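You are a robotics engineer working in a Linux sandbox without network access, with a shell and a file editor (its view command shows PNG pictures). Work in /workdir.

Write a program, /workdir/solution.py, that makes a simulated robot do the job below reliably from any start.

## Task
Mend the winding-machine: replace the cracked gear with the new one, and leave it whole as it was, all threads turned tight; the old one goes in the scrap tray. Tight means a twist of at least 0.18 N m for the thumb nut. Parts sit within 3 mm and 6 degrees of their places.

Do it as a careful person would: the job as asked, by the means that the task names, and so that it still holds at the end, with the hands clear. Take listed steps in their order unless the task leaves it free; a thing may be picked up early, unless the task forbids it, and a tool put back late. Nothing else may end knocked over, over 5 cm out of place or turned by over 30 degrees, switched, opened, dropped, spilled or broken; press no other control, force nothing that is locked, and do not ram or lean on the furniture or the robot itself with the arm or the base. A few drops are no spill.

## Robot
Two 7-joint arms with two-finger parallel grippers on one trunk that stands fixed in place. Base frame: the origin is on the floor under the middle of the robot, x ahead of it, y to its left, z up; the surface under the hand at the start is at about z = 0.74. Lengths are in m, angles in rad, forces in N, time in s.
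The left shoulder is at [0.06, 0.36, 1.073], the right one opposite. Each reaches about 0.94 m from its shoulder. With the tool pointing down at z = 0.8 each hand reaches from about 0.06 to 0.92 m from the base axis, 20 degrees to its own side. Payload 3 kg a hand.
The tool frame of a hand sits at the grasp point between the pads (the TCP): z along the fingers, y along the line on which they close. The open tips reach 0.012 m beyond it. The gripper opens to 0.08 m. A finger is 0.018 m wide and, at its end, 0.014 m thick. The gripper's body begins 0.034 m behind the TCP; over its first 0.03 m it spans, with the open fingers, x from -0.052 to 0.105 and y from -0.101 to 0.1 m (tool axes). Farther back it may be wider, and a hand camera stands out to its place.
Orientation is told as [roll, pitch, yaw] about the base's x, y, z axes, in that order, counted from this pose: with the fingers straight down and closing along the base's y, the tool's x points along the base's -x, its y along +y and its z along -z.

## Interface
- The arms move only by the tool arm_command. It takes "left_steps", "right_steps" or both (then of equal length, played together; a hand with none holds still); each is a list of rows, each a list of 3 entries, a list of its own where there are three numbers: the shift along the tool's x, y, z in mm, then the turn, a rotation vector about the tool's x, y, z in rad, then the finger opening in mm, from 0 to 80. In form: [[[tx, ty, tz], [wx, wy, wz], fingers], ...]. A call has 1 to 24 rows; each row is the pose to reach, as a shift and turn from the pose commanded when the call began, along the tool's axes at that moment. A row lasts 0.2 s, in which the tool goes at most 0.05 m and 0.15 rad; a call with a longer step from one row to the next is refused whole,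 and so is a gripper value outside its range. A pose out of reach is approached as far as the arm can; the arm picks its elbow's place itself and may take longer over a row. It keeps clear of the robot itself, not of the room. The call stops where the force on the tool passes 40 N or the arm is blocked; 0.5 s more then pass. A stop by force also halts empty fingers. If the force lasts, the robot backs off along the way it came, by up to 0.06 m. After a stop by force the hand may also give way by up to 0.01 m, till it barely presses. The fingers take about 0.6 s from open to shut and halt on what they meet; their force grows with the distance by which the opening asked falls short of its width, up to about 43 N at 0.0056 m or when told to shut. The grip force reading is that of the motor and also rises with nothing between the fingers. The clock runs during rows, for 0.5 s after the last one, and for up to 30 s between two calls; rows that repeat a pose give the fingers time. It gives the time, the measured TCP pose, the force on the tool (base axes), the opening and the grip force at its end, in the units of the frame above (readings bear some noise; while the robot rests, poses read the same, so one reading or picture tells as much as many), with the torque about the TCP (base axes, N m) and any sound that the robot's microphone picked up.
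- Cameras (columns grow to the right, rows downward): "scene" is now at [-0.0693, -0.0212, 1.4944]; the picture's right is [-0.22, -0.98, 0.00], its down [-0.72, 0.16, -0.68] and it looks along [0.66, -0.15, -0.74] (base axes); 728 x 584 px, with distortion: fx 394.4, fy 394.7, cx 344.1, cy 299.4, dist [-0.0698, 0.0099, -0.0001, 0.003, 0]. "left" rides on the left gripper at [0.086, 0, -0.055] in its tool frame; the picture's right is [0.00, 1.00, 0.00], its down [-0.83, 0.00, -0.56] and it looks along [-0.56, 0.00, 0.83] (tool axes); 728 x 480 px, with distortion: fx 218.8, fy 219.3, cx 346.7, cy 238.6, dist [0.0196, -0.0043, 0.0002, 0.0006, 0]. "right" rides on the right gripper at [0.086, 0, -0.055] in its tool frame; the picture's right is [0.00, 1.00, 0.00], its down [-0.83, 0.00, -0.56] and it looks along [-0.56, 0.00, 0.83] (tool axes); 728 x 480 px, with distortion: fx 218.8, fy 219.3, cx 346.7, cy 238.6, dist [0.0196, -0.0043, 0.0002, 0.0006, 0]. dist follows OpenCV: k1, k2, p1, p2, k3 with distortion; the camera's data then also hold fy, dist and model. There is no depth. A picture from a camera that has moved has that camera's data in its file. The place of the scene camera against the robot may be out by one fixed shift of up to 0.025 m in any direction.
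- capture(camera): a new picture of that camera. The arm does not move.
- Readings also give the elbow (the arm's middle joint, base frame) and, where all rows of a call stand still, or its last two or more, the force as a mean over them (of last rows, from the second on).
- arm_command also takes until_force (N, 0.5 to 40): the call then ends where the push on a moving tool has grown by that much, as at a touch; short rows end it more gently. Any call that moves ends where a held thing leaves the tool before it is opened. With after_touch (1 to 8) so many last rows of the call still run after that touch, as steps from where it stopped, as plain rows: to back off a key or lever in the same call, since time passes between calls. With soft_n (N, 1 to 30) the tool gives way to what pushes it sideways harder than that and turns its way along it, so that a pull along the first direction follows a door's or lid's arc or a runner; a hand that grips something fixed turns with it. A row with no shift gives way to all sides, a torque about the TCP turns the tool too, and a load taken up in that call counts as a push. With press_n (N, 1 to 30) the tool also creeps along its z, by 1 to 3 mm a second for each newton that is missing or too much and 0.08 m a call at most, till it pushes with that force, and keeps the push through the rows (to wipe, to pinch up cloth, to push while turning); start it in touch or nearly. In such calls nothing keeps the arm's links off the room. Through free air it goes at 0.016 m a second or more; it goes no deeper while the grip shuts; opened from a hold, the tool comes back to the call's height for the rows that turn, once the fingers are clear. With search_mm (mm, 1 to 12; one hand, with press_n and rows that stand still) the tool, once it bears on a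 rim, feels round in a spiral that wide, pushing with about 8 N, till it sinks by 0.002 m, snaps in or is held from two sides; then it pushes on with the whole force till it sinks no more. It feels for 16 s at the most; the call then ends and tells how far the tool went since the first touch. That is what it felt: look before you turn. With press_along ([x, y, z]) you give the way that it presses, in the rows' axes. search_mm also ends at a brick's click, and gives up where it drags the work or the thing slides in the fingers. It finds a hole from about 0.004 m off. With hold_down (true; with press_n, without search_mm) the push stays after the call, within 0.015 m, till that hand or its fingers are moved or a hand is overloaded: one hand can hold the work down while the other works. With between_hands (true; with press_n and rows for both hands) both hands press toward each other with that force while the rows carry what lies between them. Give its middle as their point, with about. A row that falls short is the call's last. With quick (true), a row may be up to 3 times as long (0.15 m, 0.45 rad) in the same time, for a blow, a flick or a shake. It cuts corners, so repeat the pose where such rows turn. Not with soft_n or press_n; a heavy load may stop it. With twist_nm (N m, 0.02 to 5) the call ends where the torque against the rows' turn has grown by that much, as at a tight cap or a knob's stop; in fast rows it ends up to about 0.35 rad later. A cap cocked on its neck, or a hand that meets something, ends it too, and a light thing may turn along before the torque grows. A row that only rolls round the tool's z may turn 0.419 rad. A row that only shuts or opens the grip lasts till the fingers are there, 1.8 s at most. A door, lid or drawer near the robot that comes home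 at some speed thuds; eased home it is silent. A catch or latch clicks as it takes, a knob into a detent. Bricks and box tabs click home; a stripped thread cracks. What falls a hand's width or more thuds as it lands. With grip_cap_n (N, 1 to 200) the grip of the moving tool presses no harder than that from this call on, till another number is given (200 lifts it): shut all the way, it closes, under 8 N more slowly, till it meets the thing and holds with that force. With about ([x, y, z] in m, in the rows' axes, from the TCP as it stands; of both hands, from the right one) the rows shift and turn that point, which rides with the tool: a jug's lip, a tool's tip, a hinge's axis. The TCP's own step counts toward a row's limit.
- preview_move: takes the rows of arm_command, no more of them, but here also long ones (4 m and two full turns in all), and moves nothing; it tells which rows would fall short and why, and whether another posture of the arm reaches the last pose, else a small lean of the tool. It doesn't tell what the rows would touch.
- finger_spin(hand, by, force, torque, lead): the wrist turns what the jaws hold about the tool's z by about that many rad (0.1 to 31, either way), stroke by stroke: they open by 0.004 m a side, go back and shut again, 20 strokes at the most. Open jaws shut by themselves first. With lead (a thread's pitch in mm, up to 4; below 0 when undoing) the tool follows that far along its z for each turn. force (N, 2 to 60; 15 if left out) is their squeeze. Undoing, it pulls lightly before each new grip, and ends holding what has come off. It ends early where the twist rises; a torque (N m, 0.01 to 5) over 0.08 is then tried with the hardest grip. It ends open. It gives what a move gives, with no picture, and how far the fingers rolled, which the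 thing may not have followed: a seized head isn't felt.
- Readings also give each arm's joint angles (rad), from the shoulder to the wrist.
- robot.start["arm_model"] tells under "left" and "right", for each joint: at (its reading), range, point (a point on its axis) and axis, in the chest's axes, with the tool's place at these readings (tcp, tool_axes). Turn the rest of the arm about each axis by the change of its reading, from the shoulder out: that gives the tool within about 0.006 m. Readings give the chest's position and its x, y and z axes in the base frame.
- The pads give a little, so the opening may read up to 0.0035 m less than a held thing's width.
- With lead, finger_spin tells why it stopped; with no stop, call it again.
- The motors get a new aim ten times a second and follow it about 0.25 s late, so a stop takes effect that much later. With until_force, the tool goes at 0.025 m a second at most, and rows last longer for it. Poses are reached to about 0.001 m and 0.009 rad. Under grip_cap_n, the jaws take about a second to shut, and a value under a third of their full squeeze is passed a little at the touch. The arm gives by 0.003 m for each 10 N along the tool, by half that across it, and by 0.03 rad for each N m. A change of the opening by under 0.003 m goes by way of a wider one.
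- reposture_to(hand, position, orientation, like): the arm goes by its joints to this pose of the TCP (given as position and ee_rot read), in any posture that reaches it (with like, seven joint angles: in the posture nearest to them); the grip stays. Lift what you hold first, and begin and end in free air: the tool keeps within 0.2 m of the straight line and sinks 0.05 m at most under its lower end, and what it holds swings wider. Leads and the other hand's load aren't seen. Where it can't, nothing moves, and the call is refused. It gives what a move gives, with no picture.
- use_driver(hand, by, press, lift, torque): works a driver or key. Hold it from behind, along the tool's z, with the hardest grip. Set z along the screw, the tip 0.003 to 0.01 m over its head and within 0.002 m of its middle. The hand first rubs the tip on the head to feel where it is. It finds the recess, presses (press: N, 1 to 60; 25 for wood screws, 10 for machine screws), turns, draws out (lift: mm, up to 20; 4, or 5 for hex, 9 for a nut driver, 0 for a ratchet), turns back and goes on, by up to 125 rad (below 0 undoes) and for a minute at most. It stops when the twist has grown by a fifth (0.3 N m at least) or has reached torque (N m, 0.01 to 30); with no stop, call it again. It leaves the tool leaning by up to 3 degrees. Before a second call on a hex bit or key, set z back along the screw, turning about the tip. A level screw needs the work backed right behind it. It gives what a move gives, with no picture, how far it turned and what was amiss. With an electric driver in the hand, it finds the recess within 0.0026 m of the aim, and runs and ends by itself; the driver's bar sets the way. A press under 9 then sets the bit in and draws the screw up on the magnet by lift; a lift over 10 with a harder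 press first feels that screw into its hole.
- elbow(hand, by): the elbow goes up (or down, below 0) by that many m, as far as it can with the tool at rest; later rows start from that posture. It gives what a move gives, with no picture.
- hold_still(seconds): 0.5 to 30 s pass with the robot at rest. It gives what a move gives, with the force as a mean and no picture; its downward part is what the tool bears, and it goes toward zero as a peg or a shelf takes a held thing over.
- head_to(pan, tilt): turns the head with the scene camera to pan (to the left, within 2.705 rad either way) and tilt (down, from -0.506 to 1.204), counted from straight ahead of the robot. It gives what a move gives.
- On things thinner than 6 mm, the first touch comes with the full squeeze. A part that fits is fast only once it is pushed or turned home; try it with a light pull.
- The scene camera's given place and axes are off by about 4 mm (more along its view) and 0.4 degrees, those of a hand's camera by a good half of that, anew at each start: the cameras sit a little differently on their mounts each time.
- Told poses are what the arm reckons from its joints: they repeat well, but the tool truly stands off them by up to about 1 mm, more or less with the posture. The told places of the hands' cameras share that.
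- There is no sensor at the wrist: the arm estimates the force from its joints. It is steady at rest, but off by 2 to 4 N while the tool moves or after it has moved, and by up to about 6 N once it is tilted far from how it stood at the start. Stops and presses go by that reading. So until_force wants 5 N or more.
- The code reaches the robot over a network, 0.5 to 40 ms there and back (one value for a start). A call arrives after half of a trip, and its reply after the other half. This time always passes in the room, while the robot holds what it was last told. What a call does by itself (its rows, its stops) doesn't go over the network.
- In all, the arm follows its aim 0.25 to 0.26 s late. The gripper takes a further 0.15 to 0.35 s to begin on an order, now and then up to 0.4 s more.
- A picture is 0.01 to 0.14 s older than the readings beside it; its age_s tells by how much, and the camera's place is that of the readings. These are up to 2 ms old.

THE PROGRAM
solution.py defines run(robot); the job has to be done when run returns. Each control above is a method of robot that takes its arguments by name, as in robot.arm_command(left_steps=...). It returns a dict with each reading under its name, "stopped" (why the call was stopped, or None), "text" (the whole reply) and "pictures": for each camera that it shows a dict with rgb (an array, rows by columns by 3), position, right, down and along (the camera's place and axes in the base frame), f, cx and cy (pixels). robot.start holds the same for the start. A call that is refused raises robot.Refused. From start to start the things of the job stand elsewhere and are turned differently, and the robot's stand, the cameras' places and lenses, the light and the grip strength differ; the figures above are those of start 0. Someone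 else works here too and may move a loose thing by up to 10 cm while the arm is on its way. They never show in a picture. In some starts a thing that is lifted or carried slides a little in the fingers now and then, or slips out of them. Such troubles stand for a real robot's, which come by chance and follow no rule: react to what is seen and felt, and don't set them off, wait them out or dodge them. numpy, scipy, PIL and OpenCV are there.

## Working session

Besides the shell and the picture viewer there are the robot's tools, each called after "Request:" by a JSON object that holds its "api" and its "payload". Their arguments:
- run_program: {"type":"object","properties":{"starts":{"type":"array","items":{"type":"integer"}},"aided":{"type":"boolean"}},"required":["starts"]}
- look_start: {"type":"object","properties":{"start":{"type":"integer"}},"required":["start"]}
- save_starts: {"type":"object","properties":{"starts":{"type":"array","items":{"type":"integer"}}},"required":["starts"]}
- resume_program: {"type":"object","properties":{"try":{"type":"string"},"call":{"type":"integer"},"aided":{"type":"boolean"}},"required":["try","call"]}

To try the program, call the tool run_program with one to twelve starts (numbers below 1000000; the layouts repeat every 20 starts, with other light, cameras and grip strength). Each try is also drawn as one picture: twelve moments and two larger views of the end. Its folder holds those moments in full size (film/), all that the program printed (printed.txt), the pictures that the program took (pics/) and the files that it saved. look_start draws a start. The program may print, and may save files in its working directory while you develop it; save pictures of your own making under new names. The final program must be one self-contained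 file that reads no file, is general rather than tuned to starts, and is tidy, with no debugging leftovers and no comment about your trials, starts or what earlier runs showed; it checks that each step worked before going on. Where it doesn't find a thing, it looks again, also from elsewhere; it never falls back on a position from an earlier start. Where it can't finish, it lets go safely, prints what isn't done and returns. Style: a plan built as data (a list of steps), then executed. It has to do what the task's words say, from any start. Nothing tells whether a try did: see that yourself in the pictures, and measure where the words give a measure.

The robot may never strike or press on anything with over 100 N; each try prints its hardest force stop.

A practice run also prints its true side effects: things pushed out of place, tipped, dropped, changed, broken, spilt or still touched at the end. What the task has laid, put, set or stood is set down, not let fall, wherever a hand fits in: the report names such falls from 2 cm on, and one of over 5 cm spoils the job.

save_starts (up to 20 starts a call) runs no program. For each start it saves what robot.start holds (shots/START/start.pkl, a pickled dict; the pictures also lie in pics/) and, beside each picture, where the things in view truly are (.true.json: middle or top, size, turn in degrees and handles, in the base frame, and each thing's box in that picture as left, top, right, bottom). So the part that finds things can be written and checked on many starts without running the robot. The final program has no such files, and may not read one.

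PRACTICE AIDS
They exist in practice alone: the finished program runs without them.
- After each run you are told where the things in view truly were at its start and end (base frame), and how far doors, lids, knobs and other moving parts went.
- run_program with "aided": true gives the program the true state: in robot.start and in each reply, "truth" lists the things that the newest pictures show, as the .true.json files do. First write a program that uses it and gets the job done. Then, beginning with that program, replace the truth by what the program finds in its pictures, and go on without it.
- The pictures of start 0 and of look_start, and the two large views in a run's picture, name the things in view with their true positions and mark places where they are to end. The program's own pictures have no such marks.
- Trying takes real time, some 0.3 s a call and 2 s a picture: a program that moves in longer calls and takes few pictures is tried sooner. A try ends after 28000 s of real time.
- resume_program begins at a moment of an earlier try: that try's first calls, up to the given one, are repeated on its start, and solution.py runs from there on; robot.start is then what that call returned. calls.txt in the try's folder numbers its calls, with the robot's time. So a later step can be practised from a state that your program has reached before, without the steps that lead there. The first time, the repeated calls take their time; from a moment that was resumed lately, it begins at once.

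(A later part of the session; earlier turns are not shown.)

```bash
cd /workdir; cat src/e_bench.py
```

```text
# ---------------------------------------------------------------- the bench

CLEARANCE = 15 * MM  # kept from all things on the way
# Places of the hand (ahead, left, up, yaw) from which to see a spot on the mat and what is around it.
LOOKOUTS = [(0.045, 0, 0.15, 0), (-0.06, 0, 0.2, 0), (0, 0, 0.18, 90 * DEG), (0, 0, 0.18, 180 * DEG),
            (-0.04, 0.15, 0.22, 0), (-0.04, -0.15, 0.22, 0)]
# Searches for a fallen part: how far left of where it was lost, from what height at least, and how widely.
CLOSELY, WIDELY = (0.06, 0.14), (0.18, 0.55)
SWEEPS = [(0, CLOSELY), (0, WIDELY), (-0.25, WIDELY), (0.25, WIDELY)]
OPEN_BERTH = (-135, 250)  # for a part that is not upright yet, with room for the hand to lean


@dataclass(eq=False)
class Thing:
    name: str
    kind: Kind
    seat: np.ndarray = None   # its frame on the winder
    berth: tuple = (0, 0)     # where it waits on the mat, in mm ahead and left of the winder
    frame: np.ndarray = None  # where it last rested
    astray: bool = False      # whether it may lie elsewhere, or not upright

    @property
    def centre(self):
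        return pose(*placed(self.frame, self.kind.middle))


def on_winder(y, z, yaw=0.0):
    return pose(0, y * MM, z * MM, yaw)


class Bench:
    """Knows where the things are, looks for them, and leads the hands between them."""

    def __init__(self, robot):
        self.robot = robot
        self.left, self.right = Hand(robot, "left"), Hand(robot, "right")
        self.hand = self.right
        self.things = {thing.name: thing for thing in (
            Thing("winder", WINDER),
            Thing("scrap tray", TRAY),
            Thing("pinion", PINION, on_winder(PINION_Y, 18)),
            Thing("cracked gear", CRACKED_GEAR, on_winder(AXLE_Y, 18), (0, 192)),
            Thing("new gear", NEW_GEAR, on_winder(AXLE_Y, 18), (0, -220)),
            Thing("bridge", BRIDGE, on_winder(0, 32, 90 * DEG), (-172, 0)),
            Thing("first nut", NUT, on_winder(-STUD_Y, 40), (-100, -40)),
            Thing("second nut", NUT, on_winder(STUD_Y, 40), (-100, 85)),
            Thing("crank", CRANK, on_winder(AXLE_Y, 42), (-100, 140)),
            Thing("cap", CAP, on_winder(AXLE_Y, 54), (-100, 22)),
            Thing("cone", CONE, on_winder(PINION_Y, 42), (-135, -165)))}
        self.winder, self.tray = self.things["winder"], self.things["scrap tray"]
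        self.mat = None  # spots all over the mat

    # ---- what is known

    def seat(self, part):
        return self.winder.frame @ part.seat

    def is_mounted(self, part):
        return part.seat is not None and apart(part.frame, self.seat(part)) < 4 * MM

    def others(self, thing=None):
        return [other for other in self.things.values()
                if other.frame is not None and other not in (thing, self.hand.load)]

    def askew(self, part, frame, period):
        return wrapped(yaw_of(frame) - yaw_of(self.seat(part)), period)

    def relief(self, margin, but=None):
        """The mat, the things on it, and a slope behind it that covers whatever stands there."""
        behind = self.mat + (np.ptp(self.mat[:, 0]) + 20 * MM, 0, 0)
        behind[:, 2] += 1.4 * (behind[:, 0] - behind[:, 0].min())
        things = [placed(other.frame, other.kind.points) for other in self.others(but)]
        return Relief(np.concatenate([self.mat, behind] + things), margin)

    # ---- looking

    def look(self):
        view, load = self.hand.look(), self.hand.load
        return view.without(load.kind.solid, self.hand.at @ self.hand.hold) if load else view

    def screened(self, view, things):
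        for thing in things:
            view = view.without(thing.kind.solid, thing.frame)
        return view

    def sight(self, views, thing, guess, turning=False):
        """The best match for a thing near the guess; turning, if it may be turned any way."""
        kind = thing.kind
        views = [self.screened(view, [other for other in self.others(thing) if above(other.frame, guess) > 3 * MM])
                 for view in views]
        if not kind.period:
            return match(views, kind.marks, guess, UNTURNED)
        if turning or kind.period <= 30 * DEG:
            return match_turned(views, kind, guess)
        return match(views, kind.marks, guess)

    def spot(self, views, thing):
        """The best match for a thing anywhere in these pictures."""
        kind = thing.kind
        attitudes = [kind.resting(yaw=yaw) for yaw in np.arange(0, kind.period or DEG, 15 * DEG)]
        frames = guesses([self.screened(view, self.others(thing)) for view in views], kind, self.mat, attitudes)
        frames.append(self.winder.frame if thing.seat is None else self.seat(thing) @ pose(pitch=kind.lean))
        found = best(self.sight(views, thing, frame) for frame in frames)
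        beside = lathe((5, 0), sides=4) if found.share < kind.sure + 0.15 else [(0, 0, 0)]
        return best([found] + [self.sight(views, thing, nudged(found.frame, shift)) for shift in beside])

    def likeness(self, view, part):
        """How much each pixel speaks for a part: little where the table or another thing has its colour."""
        likeness, over_mat = 0.0, 1 - view.without([self.mat], pose()).visible
        for colour in part.kind.colours:
            telling = self.screened(view, [other for other in self.others(part) if colour in other.kind.colours])
            weight = 0.3 * view.visible + 0.7 * telling.visible * (over_mat if colour == LIGHT else 1)
            likeness = likeness + weight * view.mask((colour,))
        return likeness

    def spot_fallen(self, views, part, span):
        """The best match for a part in any attitude, within the span around where it is thought to be."""
        floor = grid(pose(*part.centre[:2, 3], TABLE_HEIGHT), [span + part.kind.size] * 2, VOXEL)
        spots = floor.transpose(1, 0, 2)[:, :, None] + np.arange(0, 0.13, VOXEL)[:, None] * (0, 0, 1)
        hits, seen = 0.0, 0.0
        for view in views:
            pixels = view.pixels(spots.reshape(len(spots), -1, 3))
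            hits, seen = hits + sample(self.likeness(view, part), pixels), seen + sample(view.visible, pixels)
        free = self.relief(2 * MM, but=part).gaps(spots.reshape(-1, 3)) > 0
        near_mat = Relief(self.mat, 80 * MM).gaps(spots[:, :, 0].reshape(-1, 3)) < -MM
        evidence = ((hits / np.maximum(seen, 2.5)).ravel() ** 2 * free).reshape(len(near_mat), -1) * near_mat[:, None]
        return match_tumbled(views, part.kind, evidence.reshape(spots.shape[:3]), spots[0, 0, 0])

    def overlook(self, frame, lookout=LOOKOUTS[0]):
        """A picture of a place, from no farther out than over the winder."""
        ahead, left, up, yaw = lookout
        x, _, z = self.winder.frame[:3, 3]
        self.travel(self.hand.within_reach(pose(min(frame[0, 3], x) + ahead, frame[1, 3] + left, z + up, yaw)))
        return self.look()

    def search(self, thing, around):
        """Look for a thing from several sides of a place, and from over each likely spot."""
        for lookout in LOOKOUTS:
            found = self.spot([self.overlook(around, lookout)], thing)
            if thing.kind.sure / 2 < found.share < thing.kind.sure:
                found = self.spot([self.overlook(found.frame)], thing)
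            if found.share >= thing.kind.sure:
                return found.frame
        raise astray(thing, "is not seen standing on the mat")

    def locate(self, thing, look_at):
        """Look at a thing, following it if it has moved; returns the picture that shows it."""
        for _ in range(5):
            view = look_at(thing)
            last, found = thing.frame, self.sight([view], thing, thing.frame)
            if found.share < thing.kind.sure:
                thing.frame = self.search(thing, last)
                continue
            thing.frame = found.frame
            if apart(last, found.frame) < 2.5 * MM:
                return view
        raise astray(thing, "cannot be made out")

    def look_round(self, part, height):
        """Pictures, from four sides, of where a part is thought to be."""
        self.use(self.left if self.left.reaches(part.frame) and not self.right.reaches(part.frame) else self.right)
        hand, views = self.hand, []
        level = max(self.winder.frame[2, 3] + height, part.centre[2, 3] + min(part.kind.size, 0.08) + 30 * MM)
        for yaw in hand.middle_yaw + np.array([-120, -40, 40, 120]) * DEG:
            eye = hand.within_reach(pose(*part.centre[:2, 3], level, yaw) @ pose(-20 * MM))
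            self.travel(self.cleared(eye, WIDE_OPEN), WIDE_OPEN)
            views.append(self.look())
        return views

    def trace(self, part):
        """Go after a part that may lie anywhere, anyhow, until it shows plainly; returns those pictures and the match."""
        last = part.frame
        for left, sweep in SWEEPS:
            part.frame = nudged(last, (0, left, 0))
            for height, span in (sweep, CLOSELY):
                views, aim = self.look_round(part, height), part.centre
                found = self.spot_fallen(views, part, span)
                part.frame = found.frame
                if found.share > part.kind.sure - 0.05 and apart(aim, part.centre) < 30 * MM:
                    return views, found
        part.frame = last
        raise Setback(f"the {part.name} is nowhere to be seen")

    def from_afar(self, thing):
        return self.overlook(thing.frame)

    def from_close_by(self, part):
        self.travel(raised(self.stance(part), part.kind.height - part.kind.grip + 28 * MM), part.kind.opening)
        return self.look()

    def locate_winder(self):
        """Follow the winder, which stands loose, and move what is on it along."""
        riders = {part: inverse(self.winder.frame) @ part.frame for part in self.others() if self.is_mounted(part)}
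        yaw = yaw_of(self.winder.frame)
        view = self.locate(self.winder, self.from_afar)
        self.winder.frame = min(all_round(self.winder.frame, 180 * DEG), key=lambda f: abs(wrapped(yaw_of(f) - yaw)))
        for part, place in riders.items():
            part.frame = self.winder.frame @ place
        return view

    def glance(self):
        """Roughly where the winder stands, by the head's camera."""
        pan, tilt = self.robot.start["head pan, tilt"]
        for turn in (0, 0.5, -0.5):
            self.robot.head_to(pan=pan + turn, tilt=tilt)
            picture = self.robot.capture(camera="scene")["pictures"]["scene"]
            frame, size = largest_patch([View(picture, camera_frame(picture))], (PURPLE,), TABLE_HEIGHT + PLATE_TOP)
            if abs(size[1] - PLATE_LENGTH) < 0.1:
                return frame
        raise Setback("the winder is nowhere to be seen")

    def survey(self):
        """Find all things, and how the right hand's camera sits on its mount."""
        for hand in (self.left, self.right):
            hand.go(hand.rest)
        shots, over = [], raised(self.glance(), 0.175)
        for yaw in (0, -70, 90, 180):
            self.hand.go(pose(*over[:3, 3], yaw * DEG))
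            shots.append(self.hand.shot())
        plate, _ = largest_patch([view for view, _ in shots], (PURPLE,), TABLE_HEIGHT + PLATE_TOP)
        self.hand.mount, winder = calibrated(shots, self.hand.told_mount, raised(plate, -PLATE_TOP))
        views = [view.without(hand_in_picture(self.hand.width), at) for view, at in shots]
        self.mat = grid(*largest_patch(views, (MAT,), winder[2, 3]), 4 * MM).reshape(-1, 3)
        self.take_stock(views, winder)
        for thing in (self.things["new gear"], self.tray):
            found = self.spot(views, thing)
            thing.frame = found.frame if found.share >= thing.kind.sure else self.search(thing, found.frame)

    def take_stock(self, views, winder):
        """Note which way the winder faces, and how its crank and wheels are turned."""
        cone, crank, old, new, pinion = map(self.things.get, ("cone", "crank", "cracked gear", "new gear", "pinion"))
        ways = all_round(winder, 180 * DEG)
        green = coverage(views, CONE.colours, np.array([placed(way @ cone.seat, CONE.points) for way in ways]))
        if green.max() < 0.7:
            raise Setback("the winder cannot be made out")
        self.winder.frame = ways[green.argmax()]
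        for part in self.things.values():
            if part.seat is not None and part is not new:
                part.frame = self.seat(part) @ pose(pitch=part.kind.lean)
        for part in (crank, old):
            part.frame = self.sight(views, part, part.frame, turning=True).frame
        crank_yaw, teeth_yaw = (yaw_of(inverse(self.winder.frame) @ part.frame) for part in (crank, old))
        yaw = crank_yaw - CRANK_PHASE + wrapped(teeth_yaw - crank_yaw + CRANK_PHASE, old.kind.period)
        for part, turn in ((old, yaw), (new, yaw), (crank, yaw + CRANK_PHASE), (pinion, PINION_PHASE + RATIO * yaw)):
            part.seat = pose(*part.seat[:3, 3], turn)
        old.frame, pinion.frame = self.seat(old), self.seat(pinion)

    # ---- moving

    def use(self, hand):
        """Work on with this hand, the other one out of the way."""
        if hand is not self.hand:
            self.withdraw()
            self.hand = hand
        if hand.mount is hand.told_mount:
            self.travel(pose(*raised(self.tray.frame, 0.15)[:3, 3]), WIDE_OPEN)
            hand.mount, _ = calibrated([hand.shot()], hand.told_mount)

    def withdraw(self):
        self.hand.go(raised(self.hand.at, above(self.hand.rest, self.hand.at) / 2))
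        self.hand.go(self.hand.rest)

    def least_heights(self, frames, opening=None):
        """How high the hand must be, in each of these frames, to keep itself and its load clear of all things."""
        hand, relief = self.hand, self.relief(CLEARANCE)
        points = [hand_points(round(width, 3)) for width in {hand.width, opening or hand.width}]
        points = np.concatenate(points + ([placed(hand.hold, hand.load.kind.points)] if hand.load else []))
        return np.array([frame[2, 3] - relief.gaps(placed(frame, points)).min() + CLEARANCE for frame in frames])

    def cleared(self, frame, opening=None):
        return raised(frame, max(0, self.least_heights([frame], opening)[0] - frame[2, 3]))

    def travel(self, target, opening=None):
        """Rise, cross and sink to the target; a load is carried low, close over what stands in the way."""
        hand = self.hand
        route = [hand.at] + hand.path(target, CLEARANCE)
        rows = np.arange(len(route))
        slopes = np.maximum(abs(rows - rows[:, None]) - 1, 0) * (CLEARANCE if hand.load else 0)
        heights = (self.least_heights(route, opening) - slopes).max(1)
        route = [raised(frame, max(0, height - frame[2, 3])) for frame, height in zip(route, heights)]
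        if above(route[0], hand.at) > 3 * MM:
            hand.go(route[0])
        hand.opening = opening or hand.opening
        hand.fly(route[1:] if hand.load else hand.path(route[-1]))
        if above(route[-1], target) > 3 * MM:
            hand.go(target)

    def roomy(self, stances, opening, relief):
        """Those of these frames of the hand in which it has room, and to which the arm can go."""
        return (stance for stance in stances
                if relief.gaps(placed(stance, hand_points(opening))).min() > 0.5 * MM and self.hand.can_go(stance))

    def easiest(self, stances, part, turn=0.0):
        """Of these frames of the hand, the least turned one in which it has room around the part."""
        for stance in self.roomy(by_ease(stances, turn), part.kind.opening, self.relief(2 * MM, but=part)):
            return stance
        raise astray(part, "leaves no room for the hand")

    def stance(self, part):
        """The frame of the hand in which to grip a part, so that the wrist will be at ease over its seat."""
        stances = all_round(raised(levelled(part.frame), part.kind.grip), part.kind.grip_turn)
        return self.easiest(stances, part, self.askew(part, part.frame, part.kind.seat_turn))

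    def ways_down(self):
        """Frames of the hand in which its load would rest on the origin, the handiest first."""
        hand, part = self.hand, self.hand.load
        kind, attitude, step = part.kind, part.kind.resting(), part.kind.seat_turn
        if part.astray:
            attitude, step = turned_up(way_down(kind, hand.hold, hand.opening)[0]) @ hand.hold, 30 * DEG
            attitude = nudged(attitude, (*-attitude[:2, 3], 2.5 * MM - placed(attitude, kind.corners)[:, 2].min()))
        yaws = np.array(sorted(wrapped(np.arange(0, TURN, step)), key=abs)) - self.askew(part, attitude, TURN)
        ways = [pose(yaw=yaw) @ attitude @ inverse(hand.hold) for yaw in yaws]
        return ways[:7] if kind.seat_turn == TURN else by_ease(ways)

    def berth(self, views=()):
        """The frame of the hand in which to set its load down: on free mat, as near its berth as can be."""
        hand, part = self.hand, self.hand.load
        margin = (20 if part.astray else 8) * MM
        wide, tight, bare = self.relief(margin), self.relief(margin / 4), Relief(self.mat, 6 * MM)
        ways = self.ways_down()
        will_stand = tilt_of(ways[0] @ hand.hold) < 30 * DEG
        wanted = self.winder.frame[:2, 3] + np.multiply(part.berth if will_stand else OPEN_BERTH, MM)
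        spots = self.mat[np.argsort(norm(self.mat[:, :2] - wanted, axis=1))][::3]
        for spot, way in product(spots, ways):
            shadow = placed(way @ hand.hold, part.kind.points[::3]) * (1, 1, 0) + spot
            if wide.gaps(shadow).min() < -MM or not hand.reaches(nudged(way, spot)):
                continue
            around = np.concatenate([shadow + shift for shift in lathe((10, 0), sides=4)])
            if bare.gaps(around).max() > MM or (views and coverage(views, NOT_MAT, around[None])[0] > 0.1):
                continue
            for stance in self.roomy([nudged(way, spot)], hand.opening, tight):
                return stance
        raise Setback(f"there is no room for the {part.name}")
```

```bash
cd /workdir; cat src/f_job.py
```

```text
# ---------------------------------------------------------------- the job

TRIES = 8
TIGHT = 0.35         # N m; well over what the task asks for
STROKE = 4.55        # rad that the wrist turns a nut in one go
NIP = 0.25           # rad more after the torque was felt, since that reading is coarse
SLID = (3 * MM, 0.3 * MM, 3 * MM, 0.01, 0.03, 0.03)


class Handling(Bench):
    """Picks parts up and sets them down, and stands up those that have fallen."""

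    def take_hold(self, part):
        hand = self.hand
        view = self.locate(part, self.from_close_by)
        if part.kind in (NEW_GEAR, CRACKED_GEAR) and not self.is_mounted(part):
            yaws = yaw_of(part.frame) + np.arange(6) * part.kind.period
            part.frame = pose(*part.frame[:3, 3], hexagon_yaw(view, part.frame, yaws))
        if part.kind is BRIDGE and not self.is_mounted(part):
            part.frame = best(self.sight([view], part, way) for way in all_round(part.frame, 180 * DEG)).frame
        stance = self.stance(part)
        hand.align(raised(stance, above(hand.at, stance)))
        if hand.feel(stance, 12, pace=5 * MM):
            raise astray(part, "is not clear for the fingers")
        hand.align(stance)
        hand.grip(part)

    def lift(self):
        """Draw the load straight up until it is clear of what is under it."""
        hand, part = self.hand, self.hand.load
        if hand.feel(self.cleared(hand.at), part.kind.push, pace=4 * MM):
            raise Setback(f"the {part.name} does not come free")

    def set_down(self, stance):
        hand, part = self.hand, self.hand.load
        self.travel(raised(stance, CLEARANCE))
        if not hand.feel(raised(stance, -10 * MM), 6, pace=1.5 * MM):
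            raise Setback(f"nothing bears the {part.name}")
        rest = stance @ hand.hold
        hand.let_go()
        part.frame = rest
        self.clear_off(part)

    def clear_off(self, part):
        self.hand.go(raised(self.hand.at, part.kind.height - part.kind.grip + 28 * MM))

    def put_aside(self):
        self.travel(raised(self.berth(), CLEARANCE + 3 * MM))
        self.set_down(self.berth([self.screened(self.look(), self.others())]))

    def stands_ready(self, part, views, found, yaw):
        """Whether a part that was found stands upright, with room to grip it; if so, its frame is set to that."""
        kind, seat = part.kind, self.seat(part)
        frame = kind.resting(yaw=yaw + (wrapped(yaw_of(part.frame) - yaw, kind.period) if kind.period else 0))
        frame = nudged(frame, part.centre[:3, 3] - placed(frame, kind.middle))
        if apart(frame, seat) < 4 * MM:
            frame = nudged(frame, gap(frame, seat)[0] * (1, 1, above(frame, seat) < 3 * MM))
        else:
            frame = raised(frame, -self.relief(2 * MM, but=part).gaps(placed(frame, kind.points)).min())
        upright, fallen = match(views, kind.fallen, frame, STANDING if kind.period else UNTURNED), part.frame
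        if upright.weight < found.weight - 0.15:
            return False
        try:
            part.frame = upright.frame
            self.stance(part)
        except Setback:
            part.frame = fallen
            return False
        return True

    def pick_up_as_it_lies(self, part):
        hand, relief = self.hand, self.relief(2 * MM)
        for stance, width, hold, opening in pinch_options(part.kind, part.frame):
            if list(self.roomy([stance], opening, relief)):
                break
        else:
            raise Cornered(f"the {part.name} lies where the fingers cannot get at it")
        over = self.cleared(stance, opening)
        self.travel(over, opening)
        hand.align(over)
        if not hand.feel(stance, 8):
            hand.align(stance)
        elif above(hand.at, stance) > 3 * MM:
            raise Setback(f"the {part.name} is not clear for the fingers")
        hand.pinch(part, width, hold)
        self.lift()

    def retrieve(self, part):
        """Find a part that has gone astray and stand it on the mat, a quarter turn at a time if need be."""
        for _ in range(5):
            last = part.frame
            views, found = self.trace(part)
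            if part.kind is BRIDGE:  # its faces look alike: it has turned no more than it must, and away from the winder
                outward = gap(self.winder.frame, part.frame)[0] * (1, 1, 0)
                up = outward / (norm(outward) + 20 * MM) + (0, 0, 1)
                ways = [way @ flip for way in all_round(part.frame, 180 * DEG) for flip in (pose(), BRIDGE_FLIP)]
                part.frame = max(ways, key=lambda way: way[:3, 2] @ up + way[:3, 0] @ last[:3, 0])
            if self.stands_ready(part, views, found, yaw_of(last)):
                part.astray = False
                return
            views = [self.screened(view, self.others()) for view in views]
            self.pick_up_as_it_lies(part)
            self.set_down(self.berth(views))
            self.straighten()
        raise Setback(f"the {part.name} will not stand")

    def straighten(self):
        self.travel(self.cleared(levelled(raised(self.hand.at, 30 * MM))))
        self.hand.unwind()

    def round_up(self, can_wait):
        """Retrieve the parts that are astray. While the winder is being stripped, a cornered one can wait."""
        for part in self.things.values():
            if part.astray and part.kind.pinches:
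                try:
                    self.retrieve(part)
                except Cornered:
                    if not can_wait:
                        raise
                self.use(self.right)

    def free_hand(self):
        """Put down what the hand holds, and draw it back."""
        hand = self.hand
        try:
            if hand.load:
                self.lift()
                self.put_aside()
        except (Setback, self.robot.Refused):
            if hand.load:
                hand.feel(raised(hand.at, -0.15), 6)
        hand.let_go()
        self.straighten()


class Job(Handling):
    """The steps of the plan. Each starts from what it sees, so it can be tried again."""

    def take_off(self, part):
        self.round_up(can_wait=True)
        if part.astray and not self.is_mounted(part):
            return
        self.locate_winder()
        self.take_hold(part)
        if part.kind is NUT and self.is_mounted(part):
            self.undo_thread(part)
        self.lift()
        self.put_aside()
        self.locate(part, self.from_close_by)

    def scrap(self, part):
        self.round_up(can_wait=not part.astray)
        tray = self.tray
        if not self.right.reaches(tray.frame):
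            if not self.left.reaches(part.frame):
                self.use(self.right)
                self.take_off(part)
            self.use(self.left)
        self.locate(tray, self.from_afar)
        self.take_hold(part)
        self.lift()
        places = all_round(raised(tray.frame, TRAY_FLOOR), 15 * DEG)
        self.set_down(self.easiest([place @ inverse(self.hand.hold) for place in places], part))
        view = self.locate(tray, self.from_afar)
        found = self.sight([view], part, part.frame)
        if found.share < part.kind.sure or apart(found.frame, tray.frame) > 20 * MM:
            raise Setback(f"the {part.name} does not lie in the tray")
        self.use(self.right)

    def check_hold(self):
        """Note where the load hangs in the fingers, and make sure that it has not slid far."""
        hand, part = self.hand, self.hand.load
        if not part.kind.taper:
            found = match([hand.look().within(hand.at)], part.kind.marks, hand.hold, SLID, (12, 8, 5, 3, 2, 2))
            if above(hand.hold, found.frame) > 2 * MM or apart(hand.hold, found.frame) > 2.5 * MM:
                hand.hold = nudged(hand.hold, gap(hand.hold, found.frame)[0])
        if norm(placed(hand.hold, (0, 0, part.kind.grip))) > 4 * MM:
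            raise Setback(f"the {part.name} has slid in the fingers")

    def is_proud(self, part):
        return above(self.hand.at @ self.hand.hold, self.seat(part)) > part.kind.proud

    def insert(self, part, turn):
        """Bring the load onto its seat, turned by so much; where it catches, feel for the way in."""
        hand, kind = self.hand, part.kind
        places = all_round(turned(self.seat(part), turn), kind.seat_turn)
        home = self.easiest([place @ inverse(hand.hold) for place in places], part)
        self.travel(raised(home, kind.entry + CLEARANCE))
        self.check_hold()
        height = kind.entry + 6 * MM
        for probe in kind.probes:
            aim = turned(home, probe * DEG)
            hand.align(raised(aim, height))
            hand.feel(raised(aim, -8 * MM), kind.push, pace=1.5 * MM)
            if self.is_proud(part):
                self.check_hold()
            if self.is_proud(part):
                hand.go(raised(hand.at, 2 * MM))
                hand.feel_for_hole(kind.push + 3)
            if not self.is_proud(part):
                return
            height = above(hand.at, home) + 3 * MM
            hand.go(raised(hand.at, 3 * MM))
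        raise Setback(f"the {part.name} does not go onto its seat")

    def confirm(self, part, view, slack=3.5 * DEG):
        """Make sure by a picture that the part sits in its place."""
        seat, kind = self.seat(part), part.kind
        found = self.sight([view], part, pose(*seat[:3, 3], yaw_of(seat if kind.period else part.frame), kind.lean))
        if found.share < kind.sure or apart(found.frame, seat) > 2.5 * MM:
            raise Setback(f"the {part.name} is not seen in its place")
        part.frame = found.frame
        if kind.period and abs(self.askew(part, part.frame, kind.period)) > slack:
            raise Setback(f"the {part.name} is turned from how it stood")

    def fit(self, part, mate=None):
        """Put a part on; if it has a mate, it is turned to engage that, and then back to how it stood."""
        self.round_up(can_wait=False)
        hand, view, turn = self.hand, self.locate_winder(), 0.0
        if mate:
            turn = self.askew(mate, self.sight([view], mate, self.seat(mate)).frame, mate.kind.period)
            turn /= RATIO if mate.kind is PINION else 1
        self.take_hold(part)
        if part.kind is not NUT or not self.is_mounted(part) or self.is_loose(part):
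            self.lift()
            self.insert(part, turn)
        if part.kind is NUT:
            self.tighten(part)
        elif mate:
            hand.twist(-self.askew(part, hand.at @ hand.hold, part.kind.seat_turn), pace=0.05)
        hand.let_go()
        self.clear_off(part)
        self.confirm(part, self.locate_winder())

    def regrip(self, nut, stroke):
        """Take the nut anew, with room in the wrist for this stroke."""
        hand = self.hand
        hand.let_go()
        hand.twist(-hand.wound(hand.at) - stroke / 2)
        hand.grip(nut)

    def is_loose(self, nut):
        """Try the nut in the fingers with a light pull."""
        low = self.hand.at
        caught = self.hand.feel(raised(low, 6 * MM), nut.kind.push, pace=2 * MM)
        if caught:
            self.hand.go(low)
        return not caught

    def undo_thread(self, nut):
        engaged = THREAD_LENGTH - above(nut.frame, self.seat(nut))
        for stroke in range(1, 16):
            self.regrip(nut, STROKE)
            self.hand.twist(STROKE, THREAD_PITCH)
            if stroke * STROKE / TURN * THREAD_PITCH > engaged and self.is_loose(nut):
                return
        raise Setback(f"the {nut.name} does not come off")

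    def tighten(self, nut):
        """Run the nut down, the last bit slowly, until three fresh grips in a row find it tight."""
        hand, home = self.hand, raised(self.seat(nut), nut.kind.grip)
        left, slowly, firm = THREAD_LENGTH / THREAD_PITCH * TURN, False, 0
        for _ in range(40):
            stroke, pace = (2.2, 0.1) if slowly else (STROKE, 0.41)
            self.regrip(nut, -stroke)
            stopped = hand.twist(-stroke, THREAD_PITCH * (above(hand.at, home) > MM), pace, twist_nm=TIGHT)
            firm = firm + 1 if slowly and stopped else 0
            if firm == 2:
                hand.twist(-NIP, pace=0.05)
            if firm == 3:
                return
            left -= stroke / (2 if stopped else 1)
            slowly = stopped or left < STROKE
        raise Setback(f"the {nut.name} does not come tight")

    def inspect(self, *parts):
        view = self.locate_winder()
        for part in parts:
            self.confirm(part, view, slack=6 * DEG)


PLAN = [
    (Job.survey,),
    (Job.take_off, "cone"),
    (Job.take_off, "cap"),
    (Job.take_off, "crank"),
    (Job.take_off, "first nut"),
    (Job.take_off, "second nut"),
    (Job.take_off, "bridge"),
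    (Job.scrap, "cracked gear"),
    (Job.fit, "new gear", "pinion"),
    (Job.fit, "bridge"),
    (Job.fit, "first nut"),
    (Job.fit, "second nut"),
    (Job.fit, "crank", "new gear"),
    (Job.fit, "cap"),
    (Job.fit, "cone"),
    (Job.inspect, "new gear", "first nut", "second nut", "crank", "cap", "cone"),
    (Job.withdraw,),
]


def describe(step):
    return " ".join([step[0].__name__.replace("_", " "), *step[1:2]])


def attempt(job, step):
    """Carry out one step, trying again after a setback; tells whether it was done."""
    action, *names = step
    for _ in range(TRIES):
        try:
            action(job, *map(job.things.get, names))
            return True
        except (Setback, job.robot.Refused) as trouble:
            print(f"{describe(step)}: {trouble}")
        try:
            job.free_hand()
        except (Setback, job.robot.Refused) as trouble:
            print(f"freeing the hand: {trouble}")
    return False


def run(robot):
    job = Job(robot)
    for done, step in enumerate(PLAN):
        if not attempt(job, step):
            print("Not done:", ", ".join(map(describe, PLAN[done:])))
            attempt(job, PLAN[-1])
            return
    print("The winder is mended.")
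```

```bash
cd /workdir; cat dev/log.py; cat dev/sum.sh; cat dev/nutphase.py; cat dev/rec.sh; cat dev/x3.py dev/x3a.py; ./build.sh dev/log.py; ls runs | tail -3
```

```text
# ================= dev logging =================
import pickle, time, functools, json, traceback
np.set_printoptions(precision=1, suppress=True, linewidth=220)
_log = open('log.txt', 'w')
class _S: t = 0; truth = []; job = None; n = 0; depth = 0; reply = None
def _p(*a): print('%6.1f' % _S.t, '  ' * _S.depth, *a, file=_log, flush=True)
def _f(F):
    if F is None: return 'None'
    return '(%.1f %.1f %.1f y%.1f t%.1f)' % (*(F[:3, 3] * 1000), yaw_of(F) / DEG, tilt_of(F) / DEG)
_NAMES = {'winder': 'winder base', 'new gear': 'gear', 'bridge': 'gear bridge', 'first nut': 'thumb nut', 'second nut': 'thumb nut', 'cap': 'axle cap', 'cone': 'winding cone'}
def _true(thing, F=None):
    F = thing.frame if F is None else F
    T = [t for t in _S.truth if t['name'] == _NAMES.get(thing.name, thing.name) and 'centre' in t]
    if not T or F is None: return ''
    t = min(T, key=lambda t: norm(np.array(t['centre']) - F[:3, 3]))
    G = pose(*t['centre'][:2], t['foot_top_z'][0], (t['yaw'] + (180 if thing.kind in (CRANK, BRIDGE) else 90)) * DEG)
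    if thing.kind is CRANK: G = G @ pose(.0164, 0, .001)
    if thing.kind is CRACKED_GEAR: G = G @ pose(-.003)
    return 'ERR %s yaw %.1f tilt %s' % ((F - G)[:3, 3] * 1000, wrapped(yaw_of(F) - yaw_of(G), 60 * DEG if thing.kind not in (CRANK, BRIDGE) else TURN) / DEG, t['tilt'])
class _Robot:
    def __init__(s, r): s._r = r; s.start = r.start; s.Refused = r.Refused
    def __getattr__(s, name):
        def call(**kw):
            try: o = getattr(s._r, name)(**kw)
            except s.Refused as e: _p('REFUSED', name, e); raise
            _S.t = o.get('time_s', _S.t); _S.reply = o
            t = o.get('truth')
            if t is not None: _S.truth = t['things'] if isinstance(t, dict) else t
            if name == 'arm_command':
                h = 'left' if 'left_steps' in kw else 'right'; rows = kw[h + '_steps']
                _p('.', h[0], len(rows), np.array(rows[-1][0]), '%.2f' % rows[-1][1][2], rows[-1][2], {k: v for k, v in kw.items() if 'steps' not in k} or '', '->', np.array(o[h + '_position']) * 1000, np.array(o[h + '_ee_rot']) / DEG,
                   'w%.1f g%.0f' % (o[h + '_gripper_width'] * 1000, o[h + '_grip_force']), 'f', np.array(o[h + '_ft_force']), 'tz', o[h + '_wrist_torque'][2], 'q', np.array(o[h + '_joint angles']), (o['stopped'] or '')[:110], 'HEARD %s' % o['heard'] if o.get('heard') else '')
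            if name == 'reposture_to': _p('REPOSTURE', o['right_joint angles'], o['left_joint angles'])
            if name == 'capture':
                _S.n += 1; pic = dict(o['pictures'][kw['camera']]); j = _S.job
                cv2.imwrite('p%03d.png' % _S.n, pic.pop('rgb')[:, :, ::-1])
                pic.update(at=j.hand.at, mount=j.hand.mount, told=j.hand.told_mount, w=j.hand.width, truth=_S.truth, load=j.hand.load and j.hand.load.name, hold=j.hand.hold, frames={k: v.frame for k, v in j.things.items()}, seats={k: v.seat for k, v in j.things.items()}, cam=kw['camera'])
                pickle.dump(pic, open('p%03d.pkl' % _S.n, 'wb')); _p('PIC', _S.n, kw['camera'])
            return o
        return call
def _wrap(cls, name, after=None, quiet=False):
    fn = getattr(cls, name)
    @functools.wraps(fn)
    def w(self, *a, **k):
        if not quiet: _p('>', name, *[x.name for x in a if isinstance(x, Thing)])
        _S.depth += 1
        try: r = fn(self, *a, **k)
        except Setback as e:
            if not getattr(e, 'told', 0): e.told = 1; _p('SETBACK', e)
            raise
        finally: _S.depth -= 1
        if after: after(self, r, *a, **k)
        return r
    setattr(cls, name, w)
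for _n in ('survey', 'take_off', 'scrap', 'fit', 'inspect', 'withdraw', 'free_hand', 'retrieve', 'look_round', 'set_down', 'search', 'put_aside', 'undo_thread', 'tighten', 'lift', 'check_hold'):
    _wrap(Job, _n)
_wrap(Job, 'sight', lambda s, r, views, thing, guess, **k: _p('SIGHT', thing.name, _f(r.frame), 'moved', gap(guess, r.frame)[0] * 1000, 'share %.2f' % r.share, _true(thing, r.frame)), True)
_wrap(Job, 'take_hold', lambda s, r, p: _p('HELD', p.name, 'w%.1f' % (s.hand.width * 1000), _f(s.hand.hold), _true(p, s.hand.at @ s.hand.hold)))
_wrap(Job, 'insert', lambda s, r, p, *a: _p('INSERTED', p.name, 'turn', r and round(r / DEG, 1), 'rel', _f(inverse(s.seat(p)) @ s.hand.at @ s.hand.hold), _true(p, s.hand.at @ s.hand.hold)))
_E = lambda f: np.round(Rotation.from_matrix(f[:3, :3]).as_euler('xyz') / DEG).astype(int)
def _tc(thing, F):
    c = placed(F, (thing.kind.points.min(0) + thing.kind.points.max(0)) / 2)
    T = [t for t in _S.truth if t['name'] == _NAMES.get(thing.name, thing.name) and 'centre' in t]
    if not T: return ''
    t = min(T, key=lambda t: norm(np.array(t['centre']) - c))
    return 'CERR %s truetilt %s yaw %s' % ((c - t['centre']) * 1000, t['tilt'], t['yaw'])
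_wrap(Job, 'spot_fallen', lambda s, r, v, p, span: _p('FALLEN', p.name, span, _f(r.frame), 'share %.2f w %.2f' % (r.share, r.weight), _tc(p, r.frame)), True)
_wrap(Job, 'stands_ready', lambda s, r, p, *a: _p('STANDS', p.name, r, _f(p.frame)), True)
_wrap(Job, 'pick_up_as_it_lies', lambda s, r, p: _p('PINCHED', p.name, 'w%.1f/%.1f o%.0f' % (s.hand.width * 1000, s.hand.grasp * 1000, s.hand.opening * 1000), 'tcp', inverse(s.hand.hold)[:3, 3] * 1000, 'hand', _E(s.hand.at), 'tilt %.0f' % (tilt_of(s.hand.at @ s.hand.hold) / DEG), _tc(p, s.hand.at @ s.hand.hold)))
_wrap(Job, 'berth', lambda s, r, *a: s.hand.load.astray and _p('BERTH', _E(r), _f(r @ s.hand.hold)), True)
_match = match
def match(views, marks, guess, doubt=STANDING, *a, **k):
    r = _match(views, marks, guess, doubt, *a, **k)
    if doubt is SLID:
        h = _S.job.hand; _p('INHAND', h.load.name, np.concatenate(gap(guess, r.frame)) * 1000, 'share %.2f' % r.share, _true(h.load, h.at @ h.hold))
    return r
PLAN = [(getattr(Job, s[0].__name__),) + s[1:] for s in PLAN]
_init = Job.__init__
def _i(self, robot): _S.job = self; _init(self, robot)
Job.__init__ = _i
_run = run
def run(robot):
    try: _run(_Robot(robot))
    except Exception: _p(traceback.format_exc()); raise
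    _p('END cpu %.0f' % time.process_time())
#!/bin/sh
# sum.sh NNN : setbacks and anomalies
for d in runs/$1_*; do echo "== $d"; grep 'SETBACK\|> search\|REFUSED\|Trace\|HEARD [^ps]\|press_n' $d/log.txt | sed 's/  */ /g; s/\. [rl] 4 .*press_n.*->/FEEL/' | cut -c1-${2:-70} | tr '\n' '|'; echo; done
import glob,pickle,re,sys,numpy as np
for d in sorted(glob.glob('runs/%s_*'%sys.argv[1])):
    L=open(d+'/log.txt').read().split('\n'); n=0; out=[]
    last=max(glob.glob(d+'/p*.pkl'))
    E=[t for t in pickle.load(open(last,'rb'))['truth'] if t['name']=='thumb nut' and 'centre' in t]
    for l in L:
        m=re.search(r'PIC (\d+)',l)
        if m:n=int(m.group(1))
        if re.search('INHAND .* nut',l):
            p=pickle.load(open(d+'/p%03d.pkl'%n,'rb'))
            T=[t for t in p['truth'] if t['name']=='thumb nut' and 'centre' in t]
            t=min(T,key=lambda t:np.linalg.norm(np.array(t['centre'])-p['at'][:3,3]))
            e=min(E,key=lambda e:np.linalg.norm(np.array(e['centre'])-p['at'][:3,3]))
            out.append('%5.0f -> %5.0f d %5.0f z %s'%(t['yaw'],e['yaw'],(e['yaw']-t['yaw']+180)%360-180,e['foot_top_z']))
    print(d,*out,sep=' | ')
print(e)
#!/bin/sh
for d in runs/$1; do echo "== $d"; grep 'SETBACK\|X slip\|FALLEN\|STANDS.*True\|PINCHED\|BERTH\|REFUSED\|Trace\|Error\|limit at 40' $d/log.txt | sed 's/  */ /g; s/\. [rl] .*limit at 40.*/40N/; s/SETBACK the.*is not in the fingers/LOST/; s/\[ /[/g' | cut -c1-${2:-150}; done


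# ================= dev: injected slips =================
import zlib
class _I: rng = None; todo = {}
def _arm(job):
    _I.rng = np.random.default_rng(zlib.crc32(job.robot.start['pictures']['scene']['rgb'].tobytes()))
    _I.todo = {n: _I.rng.uniform(0, 1) for n in DROPS(_I.rng)}
    _p('X plan', _I.todo)
_fly = Hand.fly
def fly(self, frames):
    p = self.load
    if p and not p.astray and p.name in _I.todo and len(frames) > 4 and apart(frames[0], frames[-1]) > .04 and (not BACK(_I, p) or getattr(_I, 'fitting', 0)):
        k = int(_I.todo.pop(p.name) * min(len(frames) - 2, 10))
        steps = self.steps(self.rows(frames[:k + 3])); rows = list(steps.values())[0]
        for row in rows[k:]: row[2] = round(self.grasp * 1000 + 5, 1)
        self.note(self.robot.arm_command(**steps)); _p('X slip', p.name, k)
        return self.follow([self.at])
    return _fly(self, frames)
Hand.fly = fly
BACK = lambda I, p: False
DROPS = lambda rng: ['cone', 'cap', 'crank']
PLAN = [(_arm,)] + PLAN[:4] + PLAN[-1:]
TRIES = 5
1653 solution.py
015_start113
015_start115
015_start116
```

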